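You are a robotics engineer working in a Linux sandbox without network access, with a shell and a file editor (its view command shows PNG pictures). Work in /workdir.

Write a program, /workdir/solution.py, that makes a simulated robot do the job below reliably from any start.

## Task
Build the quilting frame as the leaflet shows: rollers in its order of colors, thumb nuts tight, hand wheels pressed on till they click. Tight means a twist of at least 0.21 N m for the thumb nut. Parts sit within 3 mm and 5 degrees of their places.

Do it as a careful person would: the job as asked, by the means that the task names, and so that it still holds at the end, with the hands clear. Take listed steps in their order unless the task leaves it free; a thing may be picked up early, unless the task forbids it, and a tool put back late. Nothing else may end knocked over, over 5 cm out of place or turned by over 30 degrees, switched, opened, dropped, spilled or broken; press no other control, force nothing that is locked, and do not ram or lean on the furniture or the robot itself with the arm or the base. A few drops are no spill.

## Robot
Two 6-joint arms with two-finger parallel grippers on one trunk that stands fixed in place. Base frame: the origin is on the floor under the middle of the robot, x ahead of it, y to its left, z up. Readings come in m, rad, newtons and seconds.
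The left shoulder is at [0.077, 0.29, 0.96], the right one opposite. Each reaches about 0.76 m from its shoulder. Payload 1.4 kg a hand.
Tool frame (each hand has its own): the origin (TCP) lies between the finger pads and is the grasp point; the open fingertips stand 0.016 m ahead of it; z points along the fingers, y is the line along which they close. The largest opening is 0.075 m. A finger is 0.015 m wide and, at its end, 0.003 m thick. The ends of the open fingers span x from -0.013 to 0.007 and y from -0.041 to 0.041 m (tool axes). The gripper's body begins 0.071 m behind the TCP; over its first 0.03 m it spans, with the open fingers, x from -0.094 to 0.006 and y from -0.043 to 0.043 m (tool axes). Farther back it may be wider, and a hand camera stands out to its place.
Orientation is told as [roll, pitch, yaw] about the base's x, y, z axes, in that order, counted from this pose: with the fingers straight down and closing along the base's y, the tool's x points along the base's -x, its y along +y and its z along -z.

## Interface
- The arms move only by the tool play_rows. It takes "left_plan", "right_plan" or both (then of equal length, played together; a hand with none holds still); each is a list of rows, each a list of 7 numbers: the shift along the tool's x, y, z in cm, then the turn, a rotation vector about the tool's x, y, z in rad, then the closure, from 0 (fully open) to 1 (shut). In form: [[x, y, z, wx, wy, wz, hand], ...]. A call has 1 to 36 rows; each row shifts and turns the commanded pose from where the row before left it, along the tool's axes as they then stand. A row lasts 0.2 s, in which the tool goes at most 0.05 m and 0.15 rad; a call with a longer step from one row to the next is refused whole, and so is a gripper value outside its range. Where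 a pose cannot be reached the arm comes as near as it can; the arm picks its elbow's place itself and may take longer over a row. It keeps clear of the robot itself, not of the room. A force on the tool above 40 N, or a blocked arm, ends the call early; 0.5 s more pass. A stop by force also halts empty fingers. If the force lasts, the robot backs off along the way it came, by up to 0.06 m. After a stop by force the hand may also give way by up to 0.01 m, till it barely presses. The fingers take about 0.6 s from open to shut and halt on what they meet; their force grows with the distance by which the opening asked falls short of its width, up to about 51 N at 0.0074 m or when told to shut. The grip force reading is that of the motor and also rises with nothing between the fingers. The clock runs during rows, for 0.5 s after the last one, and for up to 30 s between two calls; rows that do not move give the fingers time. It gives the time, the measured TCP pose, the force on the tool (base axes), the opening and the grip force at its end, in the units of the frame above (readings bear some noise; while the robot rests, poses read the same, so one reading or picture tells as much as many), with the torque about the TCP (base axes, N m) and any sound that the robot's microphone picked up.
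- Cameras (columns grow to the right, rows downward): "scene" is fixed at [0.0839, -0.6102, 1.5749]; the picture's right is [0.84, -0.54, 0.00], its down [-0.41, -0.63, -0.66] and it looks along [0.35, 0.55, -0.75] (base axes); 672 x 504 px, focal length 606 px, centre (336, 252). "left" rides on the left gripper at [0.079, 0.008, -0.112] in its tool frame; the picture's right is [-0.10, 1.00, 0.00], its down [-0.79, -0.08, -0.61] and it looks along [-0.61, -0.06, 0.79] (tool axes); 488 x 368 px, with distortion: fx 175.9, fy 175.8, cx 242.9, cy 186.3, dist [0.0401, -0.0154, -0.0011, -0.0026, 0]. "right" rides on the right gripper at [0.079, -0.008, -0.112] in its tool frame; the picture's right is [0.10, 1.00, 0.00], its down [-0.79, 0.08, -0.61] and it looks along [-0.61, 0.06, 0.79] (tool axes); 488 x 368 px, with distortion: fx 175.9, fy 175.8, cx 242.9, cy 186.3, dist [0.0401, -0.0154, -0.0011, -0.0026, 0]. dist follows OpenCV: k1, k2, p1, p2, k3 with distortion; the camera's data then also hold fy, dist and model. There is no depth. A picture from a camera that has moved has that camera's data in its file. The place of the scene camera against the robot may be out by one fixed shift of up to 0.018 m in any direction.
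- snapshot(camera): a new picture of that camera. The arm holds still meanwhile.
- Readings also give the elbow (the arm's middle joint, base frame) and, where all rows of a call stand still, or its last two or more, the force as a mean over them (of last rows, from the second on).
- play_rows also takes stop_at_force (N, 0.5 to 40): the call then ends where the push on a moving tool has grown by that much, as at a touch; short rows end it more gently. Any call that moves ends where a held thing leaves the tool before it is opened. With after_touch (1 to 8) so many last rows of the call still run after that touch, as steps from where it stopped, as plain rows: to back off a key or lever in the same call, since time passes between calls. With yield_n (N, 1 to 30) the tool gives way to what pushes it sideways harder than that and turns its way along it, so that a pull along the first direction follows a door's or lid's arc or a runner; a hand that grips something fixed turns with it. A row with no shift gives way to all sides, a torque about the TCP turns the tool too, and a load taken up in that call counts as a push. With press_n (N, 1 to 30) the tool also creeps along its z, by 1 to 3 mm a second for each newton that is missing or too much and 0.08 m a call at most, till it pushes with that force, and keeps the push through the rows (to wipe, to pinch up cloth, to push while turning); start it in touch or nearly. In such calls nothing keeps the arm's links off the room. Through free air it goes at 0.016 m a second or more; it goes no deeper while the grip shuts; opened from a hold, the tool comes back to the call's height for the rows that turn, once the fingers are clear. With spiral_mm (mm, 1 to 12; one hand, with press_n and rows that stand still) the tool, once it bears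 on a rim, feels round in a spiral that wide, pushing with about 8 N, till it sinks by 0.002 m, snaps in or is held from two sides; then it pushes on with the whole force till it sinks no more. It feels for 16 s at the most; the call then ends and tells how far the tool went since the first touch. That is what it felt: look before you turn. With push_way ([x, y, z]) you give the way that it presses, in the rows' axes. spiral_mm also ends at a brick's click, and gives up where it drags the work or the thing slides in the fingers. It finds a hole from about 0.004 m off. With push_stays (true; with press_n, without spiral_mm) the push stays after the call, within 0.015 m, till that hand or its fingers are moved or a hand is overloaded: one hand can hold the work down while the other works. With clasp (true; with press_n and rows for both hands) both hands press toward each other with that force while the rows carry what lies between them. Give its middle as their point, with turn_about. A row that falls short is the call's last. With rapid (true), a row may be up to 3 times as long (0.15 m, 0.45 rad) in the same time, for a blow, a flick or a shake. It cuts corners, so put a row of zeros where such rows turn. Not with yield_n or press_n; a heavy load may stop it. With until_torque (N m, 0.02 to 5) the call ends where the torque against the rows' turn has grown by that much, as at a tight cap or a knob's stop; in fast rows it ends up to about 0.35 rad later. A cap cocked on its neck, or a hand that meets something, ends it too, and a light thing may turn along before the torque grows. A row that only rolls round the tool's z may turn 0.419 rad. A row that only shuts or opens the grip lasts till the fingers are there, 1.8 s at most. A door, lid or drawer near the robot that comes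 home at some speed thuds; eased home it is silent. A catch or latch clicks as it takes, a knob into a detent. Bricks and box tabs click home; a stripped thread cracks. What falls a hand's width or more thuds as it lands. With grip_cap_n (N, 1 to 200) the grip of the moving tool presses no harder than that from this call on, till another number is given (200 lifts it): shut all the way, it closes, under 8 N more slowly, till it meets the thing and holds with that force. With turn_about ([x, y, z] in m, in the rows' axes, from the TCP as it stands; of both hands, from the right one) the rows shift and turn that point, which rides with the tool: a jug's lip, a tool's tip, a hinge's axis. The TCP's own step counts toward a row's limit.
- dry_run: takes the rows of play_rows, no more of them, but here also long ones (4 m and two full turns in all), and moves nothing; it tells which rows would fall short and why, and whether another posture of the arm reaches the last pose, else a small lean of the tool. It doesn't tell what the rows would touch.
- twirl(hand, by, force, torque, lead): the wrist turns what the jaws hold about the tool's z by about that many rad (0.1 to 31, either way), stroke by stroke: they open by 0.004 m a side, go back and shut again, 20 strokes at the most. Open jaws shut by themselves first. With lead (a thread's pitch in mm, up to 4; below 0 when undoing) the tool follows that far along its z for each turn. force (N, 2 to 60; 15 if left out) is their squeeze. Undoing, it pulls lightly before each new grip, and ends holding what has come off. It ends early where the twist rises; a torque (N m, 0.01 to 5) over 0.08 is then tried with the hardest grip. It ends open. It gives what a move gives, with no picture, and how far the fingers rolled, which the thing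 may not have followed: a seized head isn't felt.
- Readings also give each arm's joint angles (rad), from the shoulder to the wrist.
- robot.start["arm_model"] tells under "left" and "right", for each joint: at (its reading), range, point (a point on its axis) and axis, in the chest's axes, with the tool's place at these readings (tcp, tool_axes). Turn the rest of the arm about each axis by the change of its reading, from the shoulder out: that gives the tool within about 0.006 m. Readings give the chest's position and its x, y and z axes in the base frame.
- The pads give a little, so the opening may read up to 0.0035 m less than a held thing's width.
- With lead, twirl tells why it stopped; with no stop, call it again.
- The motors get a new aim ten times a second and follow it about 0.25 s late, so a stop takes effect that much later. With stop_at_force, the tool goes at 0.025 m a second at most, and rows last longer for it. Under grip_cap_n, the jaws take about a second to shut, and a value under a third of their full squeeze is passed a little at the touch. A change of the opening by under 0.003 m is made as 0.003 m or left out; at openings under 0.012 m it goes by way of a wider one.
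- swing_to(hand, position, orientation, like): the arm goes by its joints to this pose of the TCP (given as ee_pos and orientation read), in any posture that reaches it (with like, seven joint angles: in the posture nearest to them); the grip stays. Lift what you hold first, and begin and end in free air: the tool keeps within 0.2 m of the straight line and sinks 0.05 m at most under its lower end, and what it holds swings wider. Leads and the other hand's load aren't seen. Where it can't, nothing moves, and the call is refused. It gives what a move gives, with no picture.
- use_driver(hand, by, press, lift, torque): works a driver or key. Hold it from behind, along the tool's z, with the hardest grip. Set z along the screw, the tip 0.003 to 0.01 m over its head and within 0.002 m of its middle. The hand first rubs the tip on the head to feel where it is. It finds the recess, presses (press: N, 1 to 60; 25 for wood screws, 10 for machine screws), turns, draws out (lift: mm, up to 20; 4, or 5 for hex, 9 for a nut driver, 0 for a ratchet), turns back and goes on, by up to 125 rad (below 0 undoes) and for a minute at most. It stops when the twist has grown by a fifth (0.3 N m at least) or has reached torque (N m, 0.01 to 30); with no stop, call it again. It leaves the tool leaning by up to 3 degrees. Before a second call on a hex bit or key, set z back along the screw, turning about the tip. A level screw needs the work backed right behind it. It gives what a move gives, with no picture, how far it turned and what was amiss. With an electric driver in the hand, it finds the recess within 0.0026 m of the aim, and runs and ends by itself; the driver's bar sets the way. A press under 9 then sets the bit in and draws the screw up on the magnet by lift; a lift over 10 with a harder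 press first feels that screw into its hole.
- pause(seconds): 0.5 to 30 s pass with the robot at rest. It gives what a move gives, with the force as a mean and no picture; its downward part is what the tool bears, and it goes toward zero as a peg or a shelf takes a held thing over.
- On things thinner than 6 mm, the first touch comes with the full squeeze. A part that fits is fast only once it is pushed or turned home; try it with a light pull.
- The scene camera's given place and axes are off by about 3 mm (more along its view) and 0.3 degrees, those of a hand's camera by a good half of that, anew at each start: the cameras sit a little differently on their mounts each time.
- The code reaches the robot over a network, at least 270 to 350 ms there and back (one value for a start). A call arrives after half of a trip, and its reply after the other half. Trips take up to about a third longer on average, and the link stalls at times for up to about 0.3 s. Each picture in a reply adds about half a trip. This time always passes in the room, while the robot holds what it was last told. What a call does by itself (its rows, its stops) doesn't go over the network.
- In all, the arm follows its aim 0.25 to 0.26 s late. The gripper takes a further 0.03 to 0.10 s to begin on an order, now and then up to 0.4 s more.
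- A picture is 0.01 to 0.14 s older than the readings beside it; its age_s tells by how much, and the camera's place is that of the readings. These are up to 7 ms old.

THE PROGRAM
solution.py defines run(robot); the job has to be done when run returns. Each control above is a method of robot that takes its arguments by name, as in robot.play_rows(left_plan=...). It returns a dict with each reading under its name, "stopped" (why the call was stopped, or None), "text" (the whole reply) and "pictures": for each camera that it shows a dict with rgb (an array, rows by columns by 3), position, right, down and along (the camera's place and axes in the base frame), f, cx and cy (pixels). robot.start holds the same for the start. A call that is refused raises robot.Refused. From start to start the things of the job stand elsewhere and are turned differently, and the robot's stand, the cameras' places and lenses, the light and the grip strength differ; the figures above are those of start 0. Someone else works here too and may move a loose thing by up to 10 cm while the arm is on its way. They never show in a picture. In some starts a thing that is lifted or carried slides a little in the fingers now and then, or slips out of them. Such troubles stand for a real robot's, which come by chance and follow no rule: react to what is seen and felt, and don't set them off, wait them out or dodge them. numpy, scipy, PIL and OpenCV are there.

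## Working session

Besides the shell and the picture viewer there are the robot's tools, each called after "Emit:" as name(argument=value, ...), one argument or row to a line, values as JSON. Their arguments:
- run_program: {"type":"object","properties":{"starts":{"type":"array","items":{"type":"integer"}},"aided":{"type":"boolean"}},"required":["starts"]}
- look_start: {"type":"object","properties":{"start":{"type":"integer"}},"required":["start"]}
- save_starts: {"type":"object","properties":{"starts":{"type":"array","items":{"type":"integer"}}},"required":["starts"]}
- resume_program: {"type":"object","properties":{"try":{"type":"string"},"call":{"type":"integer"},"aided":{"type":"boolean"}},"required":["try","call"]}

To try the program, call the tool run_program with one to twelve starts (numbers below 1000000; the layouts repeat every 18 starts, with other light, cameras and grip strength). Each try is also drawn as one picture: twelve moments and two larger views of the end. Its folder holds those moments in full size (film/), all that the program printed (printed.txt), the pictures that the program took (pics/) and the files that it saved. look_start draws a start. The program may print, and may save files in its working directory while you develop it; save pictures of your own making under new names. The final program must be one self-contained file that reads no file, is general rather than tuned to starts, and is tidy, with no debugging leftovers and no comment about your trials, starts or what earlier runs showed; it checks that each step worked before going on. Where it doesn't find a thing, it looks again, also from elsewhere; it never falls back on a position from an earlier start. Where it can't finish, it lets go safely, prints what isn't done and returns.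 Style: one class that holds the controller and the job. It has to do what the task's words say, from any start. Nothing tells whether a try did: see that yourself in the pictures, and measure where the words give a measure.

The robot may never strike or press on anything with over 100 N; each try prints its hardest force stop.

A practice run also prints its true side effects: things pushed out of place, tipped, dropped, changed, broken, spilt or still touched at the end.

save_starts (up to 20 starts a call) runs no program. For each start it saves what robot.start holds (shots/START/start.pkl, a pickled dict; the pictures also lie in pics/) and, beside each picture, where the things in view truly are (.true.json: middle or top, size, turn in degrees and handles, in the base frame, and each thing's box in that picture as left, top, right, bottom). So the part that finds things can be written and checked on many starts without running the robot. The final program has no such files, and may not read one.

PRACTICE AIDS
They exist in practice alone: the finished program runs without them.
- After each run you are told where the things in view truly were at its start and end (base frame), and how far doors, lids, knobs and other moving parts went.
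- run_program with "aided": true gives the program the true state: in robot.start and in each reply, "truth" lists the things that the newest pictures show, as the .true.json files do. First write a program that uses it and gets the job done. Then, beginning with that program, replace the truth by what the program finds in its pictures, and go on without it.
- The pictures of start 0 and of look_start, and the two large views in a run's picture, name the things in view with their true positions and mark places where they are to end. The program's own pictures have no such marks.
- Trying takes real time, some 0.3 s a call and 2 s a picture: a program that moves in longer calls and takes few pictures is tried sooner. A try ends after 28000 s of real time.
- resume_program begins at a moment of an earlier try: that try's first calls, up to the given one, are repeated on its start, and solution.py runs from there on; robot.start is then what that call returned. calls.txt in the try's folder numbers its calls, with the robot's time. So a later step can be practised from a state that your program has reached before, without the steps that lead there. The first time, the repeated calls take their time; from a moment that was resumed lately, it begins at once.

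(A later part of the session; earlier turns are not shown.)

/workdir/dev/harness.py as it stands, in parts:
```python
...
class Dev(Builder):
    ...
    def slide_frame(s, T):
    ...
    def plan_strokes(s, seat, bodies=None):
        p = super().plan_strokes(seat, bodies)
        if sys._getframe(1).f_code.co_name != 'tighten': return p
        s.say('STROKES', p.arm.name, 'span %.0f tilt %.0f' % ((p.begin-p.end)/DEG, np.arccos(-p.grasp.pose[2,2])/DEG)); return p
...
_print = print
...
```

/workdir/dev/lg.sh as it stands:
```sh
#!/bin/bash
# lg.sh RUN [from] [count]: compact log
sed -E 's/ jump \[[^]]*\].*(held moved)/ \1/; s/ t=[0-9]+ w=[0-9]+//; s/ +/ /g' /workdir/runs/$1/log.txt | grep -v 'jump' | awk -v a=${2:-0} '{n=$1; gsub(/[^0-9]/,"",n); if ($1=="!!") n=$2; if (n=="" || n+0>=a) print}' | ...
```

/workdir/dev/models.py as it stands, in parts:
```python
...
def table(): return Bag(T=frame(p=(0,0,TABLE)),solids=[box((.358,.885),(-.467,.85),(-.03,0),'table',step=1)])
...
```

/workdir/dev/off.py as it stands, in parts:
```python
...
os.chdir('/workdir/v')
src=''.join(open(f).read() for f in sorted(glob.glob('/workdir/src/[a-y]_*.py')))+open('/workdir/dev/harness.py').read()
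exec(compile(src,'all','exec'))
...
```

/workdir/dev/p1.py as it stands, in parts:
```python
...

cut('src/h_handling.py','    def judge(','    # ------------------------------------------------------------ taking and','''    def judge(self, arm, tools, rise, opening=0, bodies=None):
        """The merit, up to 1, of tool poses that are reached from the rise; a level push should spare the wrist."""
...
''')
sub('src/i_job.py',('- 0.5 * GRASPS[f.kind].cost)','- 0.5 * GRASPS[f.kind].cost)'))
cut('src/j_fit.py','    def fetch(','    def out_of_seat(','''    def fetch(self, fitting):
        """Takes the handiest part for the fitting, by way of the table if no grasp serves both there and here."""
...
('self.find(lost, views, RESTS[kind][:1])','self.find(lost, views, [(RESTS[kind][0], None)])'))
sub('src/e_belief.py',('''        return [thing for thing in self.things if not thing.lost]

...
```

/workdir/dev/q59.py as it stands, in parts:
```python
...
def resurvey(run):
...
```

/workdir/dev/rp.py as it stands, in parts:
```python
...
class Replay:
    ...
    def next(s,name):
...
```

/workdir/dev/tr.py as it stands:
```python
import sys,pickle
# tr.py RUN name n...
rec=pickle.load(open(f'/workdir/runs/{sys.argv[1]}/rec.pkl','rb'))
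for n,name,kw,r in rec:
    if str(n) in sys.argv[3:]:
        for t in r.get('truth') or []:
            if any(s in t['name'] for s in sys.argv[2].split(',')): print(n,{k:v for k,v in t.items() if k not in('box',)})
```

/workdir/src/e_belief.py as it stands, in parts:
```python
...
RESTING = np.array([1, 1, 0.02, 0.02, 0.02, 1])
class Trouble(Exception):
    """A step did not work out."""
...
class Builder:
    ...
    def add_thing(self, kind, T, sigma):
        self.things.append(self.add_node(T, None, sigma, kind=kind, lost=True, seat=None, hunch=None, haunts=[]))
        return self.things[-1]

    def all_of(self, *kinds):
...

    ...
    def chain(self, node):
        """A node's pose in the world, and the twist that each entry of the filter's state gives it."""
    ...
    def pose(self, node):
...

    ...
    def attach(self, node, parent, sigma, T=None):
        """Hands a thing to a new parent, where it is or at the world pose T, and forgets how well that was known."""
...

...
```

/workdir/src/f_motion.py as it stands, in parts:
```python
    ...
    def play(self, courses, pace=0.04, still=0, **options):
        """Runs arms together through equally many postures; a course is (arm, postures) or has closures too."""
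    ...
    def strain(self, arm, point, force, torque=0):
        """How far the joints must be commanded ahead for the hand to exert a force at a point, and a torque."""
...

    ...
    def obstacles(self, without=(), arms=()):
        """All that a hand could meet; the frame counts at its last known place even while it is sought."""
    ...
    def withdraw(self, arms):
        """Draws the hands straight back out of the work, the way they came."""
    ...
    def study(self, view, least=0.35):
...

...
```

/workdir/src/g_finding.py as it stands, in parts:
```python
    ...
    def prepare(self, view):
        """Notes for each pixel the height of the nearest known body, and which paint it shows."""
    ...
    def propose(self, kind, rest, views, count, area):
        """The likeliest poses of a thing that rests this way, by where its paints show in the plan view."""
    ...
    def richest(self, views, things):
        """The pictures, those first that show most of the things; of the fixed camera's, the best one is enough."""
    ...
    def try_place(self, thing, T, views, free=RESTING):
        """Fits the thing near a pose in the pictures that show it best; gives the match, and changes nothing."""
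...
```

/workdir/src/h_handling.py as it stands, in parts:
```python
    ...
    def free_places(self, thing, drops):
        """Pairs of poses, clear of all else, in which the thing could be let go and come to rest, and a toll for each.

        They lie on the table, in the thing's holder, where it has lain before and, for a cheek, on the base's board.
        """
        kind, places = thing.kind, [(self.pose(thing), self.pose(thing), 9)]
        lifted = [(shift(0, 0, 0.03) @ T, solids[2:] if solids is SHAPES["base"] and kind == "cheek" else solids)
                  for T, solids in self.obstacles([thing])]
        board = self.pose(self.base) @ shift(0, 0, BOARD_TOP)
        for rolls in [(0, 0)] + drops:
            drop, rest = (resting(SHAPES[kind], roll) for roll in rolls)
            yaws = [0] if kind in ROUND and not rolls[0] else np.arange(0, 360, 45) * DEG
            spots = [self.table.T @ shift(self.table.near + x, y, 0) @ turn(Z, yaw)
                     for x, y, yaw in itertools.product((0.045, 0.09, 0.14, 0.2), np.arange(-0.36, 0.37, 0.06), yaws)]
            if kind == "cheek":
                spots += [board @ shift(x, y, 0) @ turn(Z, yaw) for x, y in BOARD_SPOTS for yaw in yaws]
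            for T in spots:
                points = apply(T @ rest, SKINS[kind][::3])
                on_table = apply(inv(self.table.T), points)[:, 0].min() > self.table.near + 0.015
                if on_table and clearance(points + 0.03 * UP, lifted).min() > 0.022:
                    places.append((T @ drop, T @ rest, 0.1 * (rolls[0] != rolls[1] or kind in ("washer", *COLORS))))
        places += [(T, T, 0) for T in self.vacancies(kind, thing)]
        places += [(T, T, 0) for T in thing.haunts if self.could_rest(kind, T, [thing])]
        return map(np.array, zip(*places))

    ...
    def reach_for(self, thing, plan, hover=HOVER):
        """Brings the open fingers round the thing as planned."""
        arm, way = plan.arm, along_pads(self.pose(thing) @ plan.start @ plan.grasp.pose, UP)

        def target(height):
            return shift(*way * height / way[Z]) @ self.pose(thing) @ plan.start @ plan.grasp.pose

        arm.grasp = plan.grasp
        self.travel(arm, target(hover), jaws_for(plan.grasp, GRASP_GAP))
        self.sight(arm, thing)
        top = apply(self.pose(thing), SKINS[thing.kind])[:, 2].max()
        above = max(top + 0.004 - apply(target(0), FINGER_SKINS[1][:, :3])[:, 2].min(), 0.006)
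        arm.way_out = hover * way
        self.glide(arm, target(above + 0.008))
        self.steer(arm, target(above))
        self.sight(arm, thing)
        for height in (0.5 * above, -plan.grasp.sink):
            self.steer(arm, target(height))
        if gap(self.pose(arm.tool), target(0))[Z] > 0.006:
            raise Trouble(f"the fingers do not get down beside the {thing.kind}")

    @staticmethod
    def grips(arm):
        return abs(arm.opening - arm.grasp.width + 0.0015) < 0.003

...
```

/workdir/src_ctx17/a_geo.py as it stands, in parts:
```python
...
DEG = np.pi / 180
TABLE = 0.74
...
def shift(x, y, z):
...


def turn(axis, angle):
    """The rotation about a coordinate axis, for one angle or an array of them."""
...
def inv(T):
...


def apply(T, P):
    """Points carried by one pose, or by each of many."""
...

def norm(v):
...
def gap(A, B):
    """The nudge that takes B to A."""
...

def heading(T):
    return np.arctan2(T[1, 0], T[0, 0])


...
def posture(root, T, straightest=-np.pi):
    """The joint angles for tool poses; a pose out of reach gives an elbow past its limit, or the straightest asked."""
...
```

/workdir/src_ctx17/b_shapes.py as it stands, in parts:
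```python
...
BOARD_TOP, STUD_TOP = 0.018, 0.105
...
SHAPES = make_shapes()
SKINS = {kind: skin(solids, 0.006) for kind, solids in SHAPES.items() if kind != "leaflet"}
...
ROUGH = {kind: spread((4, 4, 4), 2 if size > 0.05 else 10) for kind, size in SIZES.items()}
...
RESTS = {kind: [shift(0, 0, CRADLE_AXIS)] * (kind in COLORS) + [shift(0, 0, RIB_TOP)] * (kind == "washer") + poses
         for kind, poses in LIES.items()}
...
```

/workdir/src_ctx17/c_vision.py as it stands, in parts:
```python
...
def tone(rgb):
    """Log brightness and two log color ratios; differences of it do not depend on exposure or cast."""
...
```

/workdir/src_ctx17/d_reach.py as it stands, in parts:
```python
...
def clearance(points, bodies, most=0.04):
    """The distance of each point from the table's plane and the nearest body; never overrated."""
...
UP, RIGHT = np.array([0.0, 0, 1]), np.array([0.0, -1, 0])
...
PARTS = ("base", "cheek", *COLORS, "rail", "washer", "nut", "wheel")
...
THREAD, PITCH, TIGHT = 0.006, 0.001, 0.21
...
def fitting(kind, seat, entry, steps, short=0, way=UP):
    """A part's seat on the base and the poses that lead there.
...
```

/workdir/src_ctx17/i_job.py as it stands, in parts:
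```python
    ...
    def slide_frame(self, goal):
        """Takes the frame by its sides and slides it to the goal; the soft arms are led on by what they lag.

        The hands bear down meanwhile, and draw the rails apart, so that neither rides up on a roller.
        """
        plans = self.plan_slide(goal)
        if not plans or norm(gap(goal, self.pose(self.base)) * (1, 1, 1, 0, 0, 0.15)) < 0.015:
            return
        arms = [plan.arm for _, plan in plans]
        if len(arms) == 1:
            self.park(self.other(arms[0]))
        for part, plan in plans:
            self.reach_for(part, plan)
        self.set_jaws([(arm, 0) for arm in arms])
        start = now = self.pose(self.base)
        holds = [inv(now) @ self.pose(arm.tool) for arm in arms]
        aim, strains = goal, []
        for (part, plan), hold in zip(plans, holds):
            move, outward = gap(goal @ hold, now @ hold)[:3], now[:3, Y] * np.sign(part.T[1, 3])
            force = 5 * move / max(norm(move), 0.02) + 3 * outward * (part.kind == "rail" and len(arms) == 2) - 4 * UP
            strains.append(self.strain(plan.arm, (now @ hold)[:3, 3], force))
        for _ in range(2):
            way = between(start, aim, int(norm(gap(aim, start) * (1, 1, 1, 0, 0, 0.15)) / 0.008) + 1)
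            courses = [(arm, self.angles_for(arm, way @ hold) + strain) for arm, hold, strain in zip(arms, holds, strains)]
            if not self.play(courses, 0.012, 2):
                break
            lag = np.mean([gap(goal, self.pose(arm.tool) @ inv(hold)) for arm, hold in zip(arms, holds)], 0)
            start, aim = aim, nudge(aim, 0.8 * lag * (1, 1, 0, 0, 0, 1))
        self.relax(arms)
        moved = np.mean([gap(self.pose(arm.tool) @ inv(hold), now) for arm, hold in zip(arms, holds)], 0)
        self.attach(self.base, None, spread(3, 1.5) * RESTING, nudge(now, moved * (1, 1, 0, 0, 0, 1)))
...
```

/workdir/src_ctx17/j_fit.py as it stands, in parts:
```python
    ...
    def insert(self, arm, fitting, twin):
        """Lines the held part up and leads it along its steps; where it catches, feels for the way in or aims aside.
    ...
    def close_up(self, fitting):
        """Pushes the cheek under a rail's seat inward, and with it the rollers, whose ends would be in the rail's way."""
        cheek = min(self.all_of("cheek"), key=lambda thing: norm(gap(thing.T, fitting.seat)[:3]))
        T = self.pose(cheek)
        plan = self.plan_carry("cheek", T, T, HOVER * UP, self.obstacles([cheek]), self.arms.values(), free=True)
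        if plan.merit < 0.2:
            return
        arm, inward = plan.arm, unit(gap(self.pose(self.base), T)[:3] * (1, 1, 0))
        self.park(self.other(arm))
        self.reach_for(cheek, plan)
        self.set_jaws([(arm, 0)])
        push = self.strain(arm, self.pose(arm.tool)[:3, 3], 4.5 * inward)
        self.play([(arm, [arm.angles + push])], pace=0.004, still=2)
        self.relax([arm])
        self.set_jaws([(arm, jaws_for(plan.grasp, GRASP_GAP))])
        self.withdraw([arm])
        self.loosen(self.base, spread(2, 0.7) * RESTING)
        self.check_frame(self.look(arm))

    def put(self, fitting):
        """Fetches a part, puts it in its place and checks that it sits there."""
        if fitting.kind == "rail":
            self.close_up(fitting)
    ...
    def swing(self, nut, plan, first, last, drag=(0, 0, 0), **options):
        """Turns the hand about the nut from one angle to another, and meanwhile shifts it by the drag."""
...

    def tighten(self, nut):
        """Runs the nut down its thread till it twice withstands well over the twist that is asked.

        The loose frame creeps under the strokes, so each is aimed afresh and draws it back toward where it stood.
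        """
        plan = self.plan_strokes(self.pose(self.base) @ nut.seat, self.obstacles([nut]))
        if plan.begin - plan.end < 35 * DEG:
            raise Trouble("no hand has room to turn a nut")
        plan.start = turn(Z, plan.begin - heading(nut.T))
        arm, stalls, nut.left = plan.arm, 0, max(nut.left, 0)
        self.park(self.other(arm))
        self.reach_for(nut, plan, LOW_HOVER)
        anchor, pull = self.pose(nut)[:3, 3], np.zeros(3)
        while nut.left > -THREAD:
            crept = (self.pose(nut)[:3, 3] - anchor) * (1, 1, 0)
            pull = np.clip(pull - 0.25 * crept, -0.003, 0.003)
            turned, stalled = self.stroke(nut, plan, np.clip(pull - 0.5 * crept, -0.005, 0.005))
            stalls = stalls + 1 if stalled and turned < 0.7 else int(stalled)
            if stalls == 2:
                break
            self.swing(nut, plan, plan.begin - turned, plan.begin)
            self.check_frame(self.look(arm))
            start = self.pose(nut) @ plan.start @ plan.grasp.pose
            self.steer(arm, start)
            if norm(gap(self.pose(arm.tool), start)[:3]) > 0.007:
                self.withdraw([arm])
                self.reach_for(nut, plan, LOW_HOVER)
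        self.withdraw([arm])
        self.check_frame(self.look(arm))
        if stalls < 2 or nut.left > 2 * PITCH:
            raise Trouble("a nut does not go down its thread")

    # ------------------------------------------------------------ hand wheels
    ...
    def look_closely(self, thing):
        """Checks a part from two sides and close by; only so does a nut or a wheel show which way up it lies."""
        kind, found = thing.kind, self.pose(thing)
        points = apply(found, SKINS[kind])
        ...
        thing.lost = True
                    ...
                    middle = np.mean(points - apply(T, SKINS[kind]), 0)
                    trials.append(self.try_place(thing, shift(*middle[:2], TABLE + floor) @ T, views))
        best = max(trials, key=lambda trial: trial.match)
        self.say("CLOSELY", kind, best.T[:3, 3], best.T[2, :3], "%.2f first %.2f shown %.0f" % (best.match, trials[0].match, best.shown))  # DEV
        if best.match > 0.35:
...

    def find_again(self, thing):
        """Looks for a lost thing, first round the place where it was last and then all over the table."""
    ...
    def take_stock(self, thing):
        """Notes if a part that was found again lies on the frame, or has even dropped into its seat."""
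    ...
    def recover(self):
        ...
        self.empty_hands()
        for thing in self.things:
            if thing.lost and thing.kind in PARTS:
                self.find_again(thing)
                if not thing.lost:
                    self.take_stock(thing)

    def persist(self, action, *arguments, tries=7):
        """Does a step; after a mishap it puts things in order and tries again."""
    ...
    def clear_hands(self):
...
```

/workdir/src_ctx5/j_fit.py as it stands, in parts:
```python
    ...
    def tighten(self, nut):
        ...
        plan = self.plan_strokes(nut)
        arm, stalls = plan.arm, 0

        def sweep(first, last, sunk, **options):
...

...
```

```bash
cd /workdir; python3 - <<'E'
import sys; sys.path.insert(0,'dev'); from ed import *
sub('src/h_handling.py',
('''        lifted = [(shift(0, 0, 0.03) @ T, solids[2:] if solids is SHAPES["base"] and kind == "cheek" else solids)
                  for T, solids in self.obstacles([thing])]
        board = self.pose(self.base) @ shift(0, 0, BOARD_TOP)
''','''        lifted = [(shift(0, 0, 0.03) @ T, solids) for T, solids in self.obstacles([thing])]
        floors = [self.table.T @ shift(self.table.near + x, y, 0)
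                  for x, y in itertools.product((0.045, 0.09, 0.14, 0.2), np.arange(-0.36, 0.37, 0.06))]
        if kind == "cheek":
            floors += [self.pose(self.base) @ shift(x, y, BOARD_TOP) for x, y in ((0, 0), (0, 0.04), (0, -0.04), (-0.04, 0))]
'''),
('''            spots = [self.table.T @ shift(self.table.near + x, y, 0) @ turn(Z, yaw)
                     for x, y, yaw in itertools.product((0.045, 0.09, 0.14, 0.2), np.arange(-0.36, 0.37, 0.06), yaws)]
            if kind == "cheek":
                spots += [board @ shift(x, y, 0) @ turn(Z, yaw) for x, y in BOARD_SPOTS for yaw in yaws]
            for T in spots:
                points = apply(T @ rest, SKINS[kind][::3])
                on_table = apply(inv(self.table.T), points)[:, 0].min() > self.table.near + 0.015
                if on_table and clearance(points + 0.03 * UP, lifted).min() > 0.022:
''','''            for T in (floor @ turn(Z, yaw) for floor in floors for yaw in yaws):
                points = apply(T @ rest, SKINS[kind][::3]) + (0.055 if T[2, 3] > TABLE + BOARD_TOP / 2 else 0.03) * UP
                on_table = apply(inv(self.table.T), points)[:, 0].min() > self.table.near + 0.015
                if on_table and clearance(points, lifted).min() > 0.022:
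'''),
('''        if gap(self.pose(arm.tool), target(0))[Z] > 0.006:
            raise Trouble(f"the fingers do not get down beside the {thing.kind}")
''','''        if gap(self.pose(arm.tool), target(0))[Z] > 0.006:
            raise Trouble(f"the fingers do not get down beside the {thing.kind}")
        if plan.grasp.sink:
            bearing = self.strain(arm, self.pose(thing)[:3, 3], -2 * UP)
            self.play([(arm, [posture(arm.foot, arm.command) + bearing])], pace=0.002, still=2)
'''))
sub('src/j_fit.py',
('''    def tighten(self, nut):
        """Runs the nut down its thread till it twice withstands well over the twist that is asked.

        The loose frame creeps under the strokes, so each is aimed afresh and draws it back toward where it stood.
        """
''','''    def run_down(self, nut):
        """Turns the nut till it twice withstands well over the twist that is asked; false if the frame has strayed first.

        The loose frame creeps under the strokes, so each is aimed afresh and draws it back toward where it stood.
        """
'''),
('''        arm, stalls, nut.left = plan.arm, 0, max(nut.left, 0)
''','''        arm, stalls = plan.arm, 0
'''),
('''        anchor, pull = self.pose(nut)[:3, 3], np.zeros(3)
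        while nut.left > -THREAD:
''','''        stand, anchor, pull = self.pose(self.base), self.pose(nut)[:3, 3], np.zeros(3)
        while nut.left > -THREAD:
'''),
('''            if stalls == 2:
                break
            self.swing(''','''            if stalls == 2 or not stalls and travel_of(self.pose(self.base), stand) > 0.019:
                break
            self.swing('''),
('''        if stalls < 2 or nut.left > 2 * PITCH:
            raise Trouble("a nut does not go down its thread")
''','''        if nut.left <= -THREAD or stalls == 2 and nut.left > 2 * PITCH:
            raise Trouble("a nut does not go down its thread")
        return stalls == 2

    def tighten(self, nut):
        stand, nut.left = self.pose(self.base), max(nut.left, 0)
        while not self.run_down(nut):
            self.slide_frame(stand)
'''))
sub('src/i_job.py',
('norm(gap(goal, self.pose(self.base)) * (1, 1, 1, 0, 0, 0.15)) < 0.015','travel_of(goal, self.pose(self.base)) < 0.015'),
('int(norm(gap(aim, start) * (1, 1, 1, 0, 0, 0.15)) / 0.008) + 1','int(travel_of(aim, start) / 0.008) + 1'))
sub('src/a_geo.py',
('''def heading(T):''','''def travel_of(A, B):
    """About how far a corner of the frame goes from one stand to another."""
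    return norm(gap(A, B) * (1, 1, 1, 0, 0, 0.15))


def heading(T):'''))
sub('dev/harness.py',("co_name != 'tighten'","co_name != 'run_down'"))
E
python3 dev/q64.py | tail -42 | head -50
```

```text
0.6174486875534058 0.6783721684040616 [ 0.541 -0.053  0.758] [-0.  0.  1.] [-0.  0.  1.]
[0.563 0.075 0.768] -1 [0. 1. 0.] 9.0
[ 0.542 -0.013  0.758] -2 [-0.  0.  1.] 0.0
[ 0.542 -0.013  0.758] 43 [0. 0. 1.] 0.0
[ 0.542 -0.013  0.758] 88 [0. 0. 1.] 0.0
[ 0.542 -0.013  0.758] 133 [ 0. -0.  1.] 0.0
[ 0.542 -0.013  0.758] 178 [ 0. -0.  1.] 0.0
[ 0.542 -0.013  0.758] -137 [-0. -0.  1.] 0.0
[ 0.542 -0.013  0.758] -92 [-0. -0.  1.] 0.0
[ 0.542 -0.013  0.758] -47 [-0.  0.  1.] 0.0
[0.543 0.027 0.758] -2 [-0.  0.  1.] 0.0
[0.543 0.027 0.758] 88 [0. 0. 1.] 0.0
[0.543 0.027 0.758] 178 [ 0. -0.  1.] 0.0
[0.543 0.027 0.758] -92 [-0. -0.  1.] 0.0
[ 0.541 -0.053  0.758] -2 [-0.  0.  1.] 0.0
[ 0.541 -0.053  0.758] 88 [0. 0. 1.] 0.0
[ 0.541 -0.053  0.758] 178 [ 0. -0.  1.] 0.0
[ 0.541 -0.053  0.758] -92 [-0. -0.  1.] 0.0
[ 0.502 -0.012  0.758] -2 [-0.  0.  1.] 0.0
[ 0.502 -0.012  0.758] 88 [0. 0. 1.] 0.0
[ 0.502 -0.012  0.758] 178 [ 0. -0.  1.] 0.0
[ 0.502 -0.012  0.758] -92 [-0. -0.  1.] 0.0
[ 0.542 -0.013  0.768] -2 [-0.  1. -0.] 0.0
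[ 0.542 -0.013  0.768] 43 [ 0.  1. -0.] 0.0
[ 0.542 -0.013  0.768] 88 [ 0.  1. -0.] 0.0
[ 0.542 -0.013  0.768] 133 [0. 1. 0.] 0.0
[ 0.542 -0.013  0.768] 178 [0. 1. 0.] 0.0
[ 0.542 -0.013  0.768] -137 [-0.  1.  0.] 0.0
[ 0.542 -0.013  0.768] -92 [-0.  1.  0.] 0.0
[ 0.542 -0.013  0.768] -47 [-0.  1. -0.] 0.0
[0.543 0.027 0.768] -2 [-0.  1. -0.] 0.0
[0.543 0.027 0.768] 88 [ 0.  1. -0.] 0.0
[0.543 0.027 0.768] -92 [-0.  1.  0.] 0.0
[ 0.541 -0.053  0.768] 88 [ 0.  1. -0.] 0.0
[ 0.541 -0.053  0.768] 178 [0. 1. 0.] 0.0
[ 0.541 -0.053  0.768] -92 [-0.  1.  0.] 0.0
[ 0.502 -0.012  0.768] -2 [-0.  1. -0.] 0.0
[ 0.502 -0.012  0.768] 88 [ 0.  1. -0.] 0.0
[ 0.502 -0.012  0.768] 178 [0. 1. 0.] 0.0
[ 0.502 -0.012  0.768] -137 [-0.  1.  0.] 0.0
[ 0.502 -0.012  0.768] -47 [-0.  1. -0.] 0.0
[0.563 0.076 0.768] -1 [0. 1. 0.] 0.0
```

```bash
cd /workdir; python3 - <<'E'
import sys; sys.path.insert(0,'dev'); from ed import *
sub('src/j_fit.py',
('''                    trials.append(self.try_place(thing, shift(*middle[:2], TABLE + floor) @ T, views))
''','''                    trials.append(self.try_place(thing, shift(*middle[:2], TABLE + floor) @ T, views))
                    trials[-1].match -= 0.2 * (clearance(apply(trials[-1].T, SKINS[kind]), self.obstacles()).min() > 0.003)
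'''),
('''        for thing in self.things:
            if thing.lost and thing.kind in PARTS:
                self.find_again(thing)
                if not thing.lost:
                    self.take_stock(thing)
''','''        wanted = next(fitting.kind for fitting in itertools.chain(*self.stages) if not fitting.done)
        for thing in self.all_of(*PARTS):
            if thing.lost and (thing.kind == wanted or not thing.sought):
                self.find_again(thing)
                thing.sought = thing.lost
                if not thing.lost:
                    self.take_stock(thing)
'''),
('''            self.withdraw([arm])

    def empty_hands''','''            try:
                self.withdraw([arm])
            except Trouble:
                arm.way_out = -0.04 * self.pose(arm.tool)[:3, Z] if arm.way_out[Z] > 0 else 0.04 * UP
                raise

    def empty_hands'''))
sub('src/e_belief.py',('hunch=None, haunts=[]))','hunch=None, haunts=[], sought=False))'))
E
grep -n "def free_hands" -A18 src/j_fit.py; cat dev/x0.py; cat dev/q36.py | head -30
```

```text
298:    def free_hands(self):
299-        """Gets both hands out of the work."""
300-        for arm in self.arms.values():
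301-            if arm.held and not self.grips(arm):
302-                self.lose(arm)
303-            if not arm.held and arm.closure == 1:
304-                self.relax([arm])
305-                self.set_jaws([(arm, arm.opening + 2 * RELEASE_GAP)])
306-            try:
307-                self.withdraw([arm])
308-            except Trouble:
309-                arm.way_out = -0.04 * self.pose(arm.tool)[:3, Z] if arm.way_out[Z] > 0 else 0.04 * UP
310-                raise
311-
312-    def empty_hands(self):
313-        for arm in self.arms.values():
314-            if arm.held:
315-                self.park(self.other(arm))
316-                self.put_aside(arm)
def script(b): b.build()
exec(open('/workdir/dev/q26.py').read().split("if __name__")[0])
ALL=pickle.load(open('v/cases.pkl','rb'))
for i,(run,n0,n1,kind,p,t) in enumerate(ALL):
    if i%2!=int(sys.argv[1]): continue
    try: b,thing,views=case(run,n0,n1,kind)
    except Exception as e: _print(i,run,'ERR',repr(e)[:80]); continue
    t0=time.time(); last=b.pose(thing)[:3,3]
    hs=['%s %.2f/%.0f'%(h.kind,tr.match,tr.shown) for h in b.all_of('strip','cradle') for tr in [b.try_place(h,h.T,views[:3])]]
    area=last[2] > TABLE - 0.01 and (shift(*last), 0.16 + SIZES[thing.kind])
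    b.find_fallen(thing,views[:3] if area else views[:7],area or None)
    out=None if thing.lost else (thing.T[:3,3].round(3),round(tilt(thing.T)))
    if not thing.lost:
        vs=[v for v in views if v.arm][-2:]; b.view_of=lambda *a:vs.pop(); b.snap=lambda:[v for v in views if not v.arm][-1]
        b.say=lambda *a: a[0]=='CLOSELY' and hs.append(a[-1]); b.look_closely(thing)
    _print(i,run,n0,kind,len(views),t and (t['centre'],t['tilt']),'->',out,None if thing.lost else (thing.T[:3,3].round(3),round(tilt(thing.T))),*hs,'%.0fs'%(time.time()-t0),flush=True)
```

```bash
cd /workdir; python3 - <<'E'
import sys; sys.path.insert(0,'dev'); from ed import *
sub('src/j_fit.py',
('''                arm.way_out = -0.04 * self.pose(arm.tool)[:3, Z] if arm.way_out[Z] > 0 else 0.04 * UP
''','''                arm.way_out = arm.way_out if arm.held else -0.04 * self.pose(arm.tool)[:3, Z]
'''),
('''        """Gets both hands out of the work."""''','''        """Gets both hands out of the work; an empty one that is caught will next go back along its fingers."""'''))
E
cat > dev/x20.py <<'E'
def script(b):
    b.persist(b.install, b.stages[0][0])
    b.clear_hands()
E
dev/mk.sh dev/x20.py runs/035_start135/ck_drag43.pkl; (python3 dev/q59.py 035_start132 034_start124 034_start114 > v/s132.txt 2>&1 &)
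```

```text
runs/035_start135/ck_drag43.pkl call 43
```

Emit:
resume_program(
  try="035_start135",
  call=43,
  aided=true,
)

```text
start 135: the program ran to its end; ended at 299 s after 55 calls; force stops 0; side effects: none; picture: runs/036_start135/film.png
truly, at the start (base frame, m): frame base middle [0.543, -0.015, 0.792], turned -91.0 degrees; side cheek middle [0.553, -0.203, 0.767], turned -93.0 degrees; cap rail middle [0.553, -0.307, 0.747], turned -89.0 degrees; side cheek middle [0.485, -0.251, 0.767], turned -91.0 degrees; cap rail middle [0.659, -0.36, 0.747], turned -83.0 degrees; orange roller middle [0.593, 0.179, 0.76], turned -90.0 degrees; white roller middle [0.593, 0.283, 0.76], turned -90.0 degrees; blue roller middle [0.593, 0.231, 0.76], turned -90.0 degrees; washer middle [0.436, 0.425, 0.756], turned -1.0 degrees; washer middle [0.49, 0.425, 0.756], turned -1.0 degrees; washer middle [0.544, 0.424, 0.756], turned -1.0 degrees; washer middle [0.598, 0.423, 0.756], turned -1.0 degrees; hand wheel middle [0.441, 0.323, 0.749], turned 8.0 degrees; hand wheel middle [0.545, 0.348, 0.749], turned 8.0 degrees; hand wheel middle [0.635, 0.339, 0.749], turned 3.0 degrees; thumb nut middle [0.413, -0.402, 0.748], turned -12.0 degrees
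truly, at the end (base frame, m): frame base middle [0.543, -0.015, 0.792], turned -91.0 degrees; side cheek middle [0.553, -0.203, 0.767], turned -93.0 degrees; cap rail middle [0.553, -0.307, 0.747], turned -89.0 degrees; side cheek middle [0.545, 0.084, 0.785], turned 88.0 degrees; cap rail middle [0.659, -0.36, 0.747], turned -83.0 degrees; orange roller middle [0.593, 0.179, 0.76], turned -90.0 degrees; white roller middle [0.593, 0.283, 0.76], turned -90.0 degrees; blue roller middle [0.593, 0.231, 0.76], turned -90.0 degrees; washer middle [0.49, 0.425, 0.756], turned -1.0 degrees; washer middle [0.544, 0.424, 0.756], turned -1.0 degrees; washer middle [0.598, 0.423, 0.756], turned -1.0 degrees; hand wheel middle [0.441, 0.323, 0.749], turned 8.0 degrees; hand wheel middle [0.545, 0.348, 0.749], turned 8.0 degrees; hand wheel middle [0.635, 0.339, 0.749], turned 3.0 degrees; thumb nut middle [0.413, -0.402, 0.748], turned -12.0 degrees; thumb nut middle [0.407, -0.313, 0.748], turned -30.0 degrees
```

```bash
cd /workdir; cat v/s132.txt; dev/lg.sh 036_start135 0 60 150 | grep -v steer
```

```text
   hunches [('strip', array([0.526, 0.422, 0.74 ]))]
   hunches [('strip', array([0.527, 0.423, 0.74 ])), ('nut', array([0.861, 0.172, 0.74 ]))]
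035_start132 layout 6 leaflet [688. -74.] -0.0 lost ['strip', 'washer', 'washer', 'washer', 'washer'] wrong [] 97s
034_start124 layout 16 leaflet [688. -75.] -0.2 lost [] wrong [] 27s
034_start114 layout 6 leaflet [688. -75.] 0.1 lost [] wrong [] 27s
CK /workdir/runs/035_start135/ck_drag43.pkl
[43] PUT cheek [0. 0.1 0.018]
[43] TAKE cheek [0.563 0.075 0.768] right merit 0.68 [-29. 7.713 61.256] w 45 tilt 50
[52] jaws [('r', 0, 0.0448, 56.1)]
[54] look 54 right held moved [-0.346 0.013 0.556 0.038 -0.557 -0.2 ]
[54] truth cheek belief-true [-0.3 29.3 12. ] yaw -0.9 [0.563, 0.045, 0.858] 171.0 90 [0.846, 0.869]
[54] SETDOWN [ 0.541 -0.053 0.758] [ 0. -0. 1.] [ 0. -0. 1.]
[58] look 57 right held moved [ 0.052 0.034 -0.173 0.141 0.036 0.022]
[58] look 58 scene held moved [-0.03 -0.005 -0.026 -0.026 -0.014 -0.016]
[58] look 57 right held moved [-0.057 -0.023 -0.46 0.142 -0.087 0.002]
[58] look 58 scene held moved [-0.035 -0.018 -0.051 -0.036 -0.033 -0.023]
[58] look 58 scene held moved [-2.343 0.099 -2.478 0.065 0.069 0.008]
[58] look 57 right held moved [ 2.299 -0.137 1.997 0.029 -0.119 -0.025]
[58] HELD cheek [(34.1, array([ 0. , 0. , -0.2, 0.1, 0. , 0. ])), (24.4, array([-0.1, -0. , -0.5, 0.1, -0.1, -0. ])), (21.4, array([-0. , -0. , -0.5, 
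[58] look 57 right held moved [-0.008 -0.014 0.011 0.016 -0.016 -0.001]
[61] truth cheek belief-true [-1.9 2. 0.5] yaw 178.4 [0.543, -0.054, 0.786] 88.0 0 [0.758, 0.813]
[62] jaws [('r', 0.0535, 0.0536, 0.0)]
[64] TAKE cheek [ 0.542 -0.052 0.758] left merit 0.79 [-2.571 0. 39.064] w 20 tilt 40
[73] jaws [('l', 0, 0.0196, 56.0)]
[75] look 75 left held moved [-0.412 -0.028 0.157 0.313 -0.001 -0.205]
[75] truth cheek belief-true [-1.5 2. 1.9] yaw -1.4 [0.541, -0.051, 0.848] 89.0 1 [0.819, 0.877]
[78] look 77 left held moved [-0.033 -0.013 0.034 0.081 -0.02 -0.015]
[78] look 78 scene held moved [ 0.154 -0.028 0.08 0.044 0.092 0.082]
[78] look 77 left held moved [-0.078 -0.069 0.025 0.098 -0.01 -0.009]
[78] look 78 scene held moved [ 0.128 -0.068 0.063 0.045 0.076 0.069]
[78] look 78 scene held moved [ 0.177 -0.014 0.03 0.047 -0.027 0.002]
[78] look 77 left held moved [-0.107 -0.091 0.029 0.057 0.105 0.066]
[78] HELD cheek [(61.0, array([ 0.1, -0. , 0.1, 0.1, 0.1, 0.1])), (48.8, array([ 0.1, -0.1, 0.1, 0.1, 0.1, 0.1])), (49.4, array([ 0.1, -0.1, 0.1, 0.1,
[78] look 77 left held moved [-0.015 0.004 -0.011 0.006 -0.01 0.001]
[81] look 81 left held moved [-0.032 -0.006 -0.007 -0.006 -0.017 -0.003]
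[87] look 87 left held moved [-0.007 -0.006 -0.017 0.002 -0.01 -0.001]
[94] look 94 left held moved [ 0.074 -0.008 -0.078 -0.006 0.072 -0.007]
[94] truth cheek belief-true [-0.8 2. 0.3] yaw -1.7 [0.545, 0.084, 0.786] 88.0 0 [0.758, 0.813]
[95] jaws [('l', 0.03, 0.0296, 0.0)]
[97] SEATED cheek out -0.0 match 0.42 shown 134 paint 0.83
[97] truth cheek belief-true [-0.5 2.7 -0.2] yaw -1.6 [0.545, 0.084, 0.785] 88.0 0 [0.758, 0.813]
[97] CHECKPOINT k1
```

```bash
cd /workdir; cat > dev/q66.py <<'E'
__name__ = 'x'; exec(open('/workdir/dev/q59.py').read())
ROUNDS = 1
run, kind = sys.argv[1:3]
b, views = resurvey(run)
for v in views: b.prepare(v)
t = b.all_of(kind)[0]
for m, T in b.propose(kind, RESTS[kind][0], views, 3, None):
    tr = b.try_place(t, T, views); _print('%.2f' % m, T[:3, 3], '%.0f' % (heading(T) / DEG), 'match %.2f shown %.0f' % (tr.match, tr.shown), tr.T[:3, 3], '%.0f' % (heading(tr.T) / DEG))
T = shift(0.526, 0.424, .74); b.attach(t, None, ROUGH[kind] * RESTING, T); t.lost = False
b.save_views = True; os.chdir('v')
for v in b.richest(views, [t])[:4]: b.study(v); _print(v.n, v.arm and v.arm.name, [(x.kind, round(x.match, 2), round(x.shown)) for x in b.things if not x.lost and x.shown > 10], t.T[:3, 3])
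v = b.richest(views, [t])[0]
cv2.imwrite('a.png', np.hstack([cv2.imread('o%04d.jpg' % v.n)[::-1, ::-1], cv2.resize(np.clip(128 + 200 * v.tone[..., [0, 2, 2]], 0, 255).astype(np.uint8), None, fx=2, fy=2)]))
E
python3 dev/q66.py 035_start132 strip; python3 dev/tr.py 035_start132 washer 16
```

```text
   hunches [('strip', array([0.526, 0.422, 0.74 ]))]
035_start132 layout 6 leaflet [686. -77.] 0.3 lost ['strip', 'nut', 'washer', 'washer', 'washer', 'washer'] wrong [] 25s
0.26 [0.527 0.424 0.74 ] 12 match 0.37 shown 282 [0.527 0.422 0.74 ] 12
0.16 [0.44  0.406 0.74 ] 12 match 0.34 shown 211 [0.442 0.406 0.74 ] 12
0.14 [0.527 0.403 0.74 ] 6 match 0.15 shown 275 [0.527 0.403 0.74 ] 6
15 left [('leaflet', 0.43, 138), ('orange', 0.44, 102), ('blue', 0.48, 126), ('cradle', 0.25, 102), ('white', 0.71, 114), ('strip', 0.25, 110), ('wheel', 0.83, 22), ('wheel', 0.47, 27), ('wheel', 0.41, 22)] [0.526 0.424 0.74 ]
13 left [('base', 0.66, 263), ('leaflet', 0.39, 215), ('orange', 0.18, 95), ('blue', 0.2, 99), ('cheek', 0.44, 28), ('cheek', 0.57, 33), ('rail', 0.74, 14), ('cradle', 0.41, 162), ('white', 0.11, 102), ('strip', 0.09, 84), ('wheel', 0.74, 15), ('wheel', 0.48, 28)] [0.526 0.424 0.74 ]
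1 None [('base', 0.7, 305), ('leaflet', 0.55, 489), ('orange', 0.87, 82), ('blue', 0.91, 79), ('cheek', 0.92, 84), ('cheek', 0.58, 114), ('rail', 0.89, 69), ('rail', 0.89, 59), ('cradle', 0.62, 90), ('white', 0.69, 59), ('strip', 0.13, 87), ('wheel', 0.91, 18), ('wheel', 0.85, 18), ('wheel', 0.61, 19), ('nut', 0.83, 21), ('nut', 0.77, 16), ('nut', 0.83, 21)] [0.526 0.424 0.74 ]
11 left [('base', 0.72, 492), ('leaflet', 0.3, 195), ('orange', 0.16, 90), ('blue', 0.55, 112), ('cheek', 0.49, 50), ('cheek', 0.71, 87), ('rail', 0.9, 37), ('cradle', 0.53, 148), ('white', 0.29, 120), ('strip', 0.26, 55), ('wheel', 0.82, 37), ('wheel', 0.79, 17)] [0.526 0.424 0.74 ]
16 {'name': 'washer', 'centre': [0.446, 0.404, 0.756], 'size': [0.022, 0.022, 0.002], 'yaw': 12.0, 'tilt': 0, 'foot_top_z': [0.755, 0.757]}
16 {'name': 'washer', 'centre': [0.498, 0.416, 0.756], 'size': [0.022, 0.022, 0.002], 'yaw': 12.0, 'tilt': 0, 'foot_top_z': [0.755, 0.757]}
16 {'name': 'washer', 'centre': [0.551, 0.428, 0.756], 'size': [0.022, 0.022, 0.002], 'yaw': 12.0, 'tilt': 0, 'foot_top_z': [0.755, 0.757]}
16 {'name': 'washer', 'centre': [0.604, 0.439, 0.756], 'size': [0.022, 0.022, 0.002], 'yaw': 12.0, 'tilt': 0, 'foot_top_z': [0.755, 0.757]}
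```

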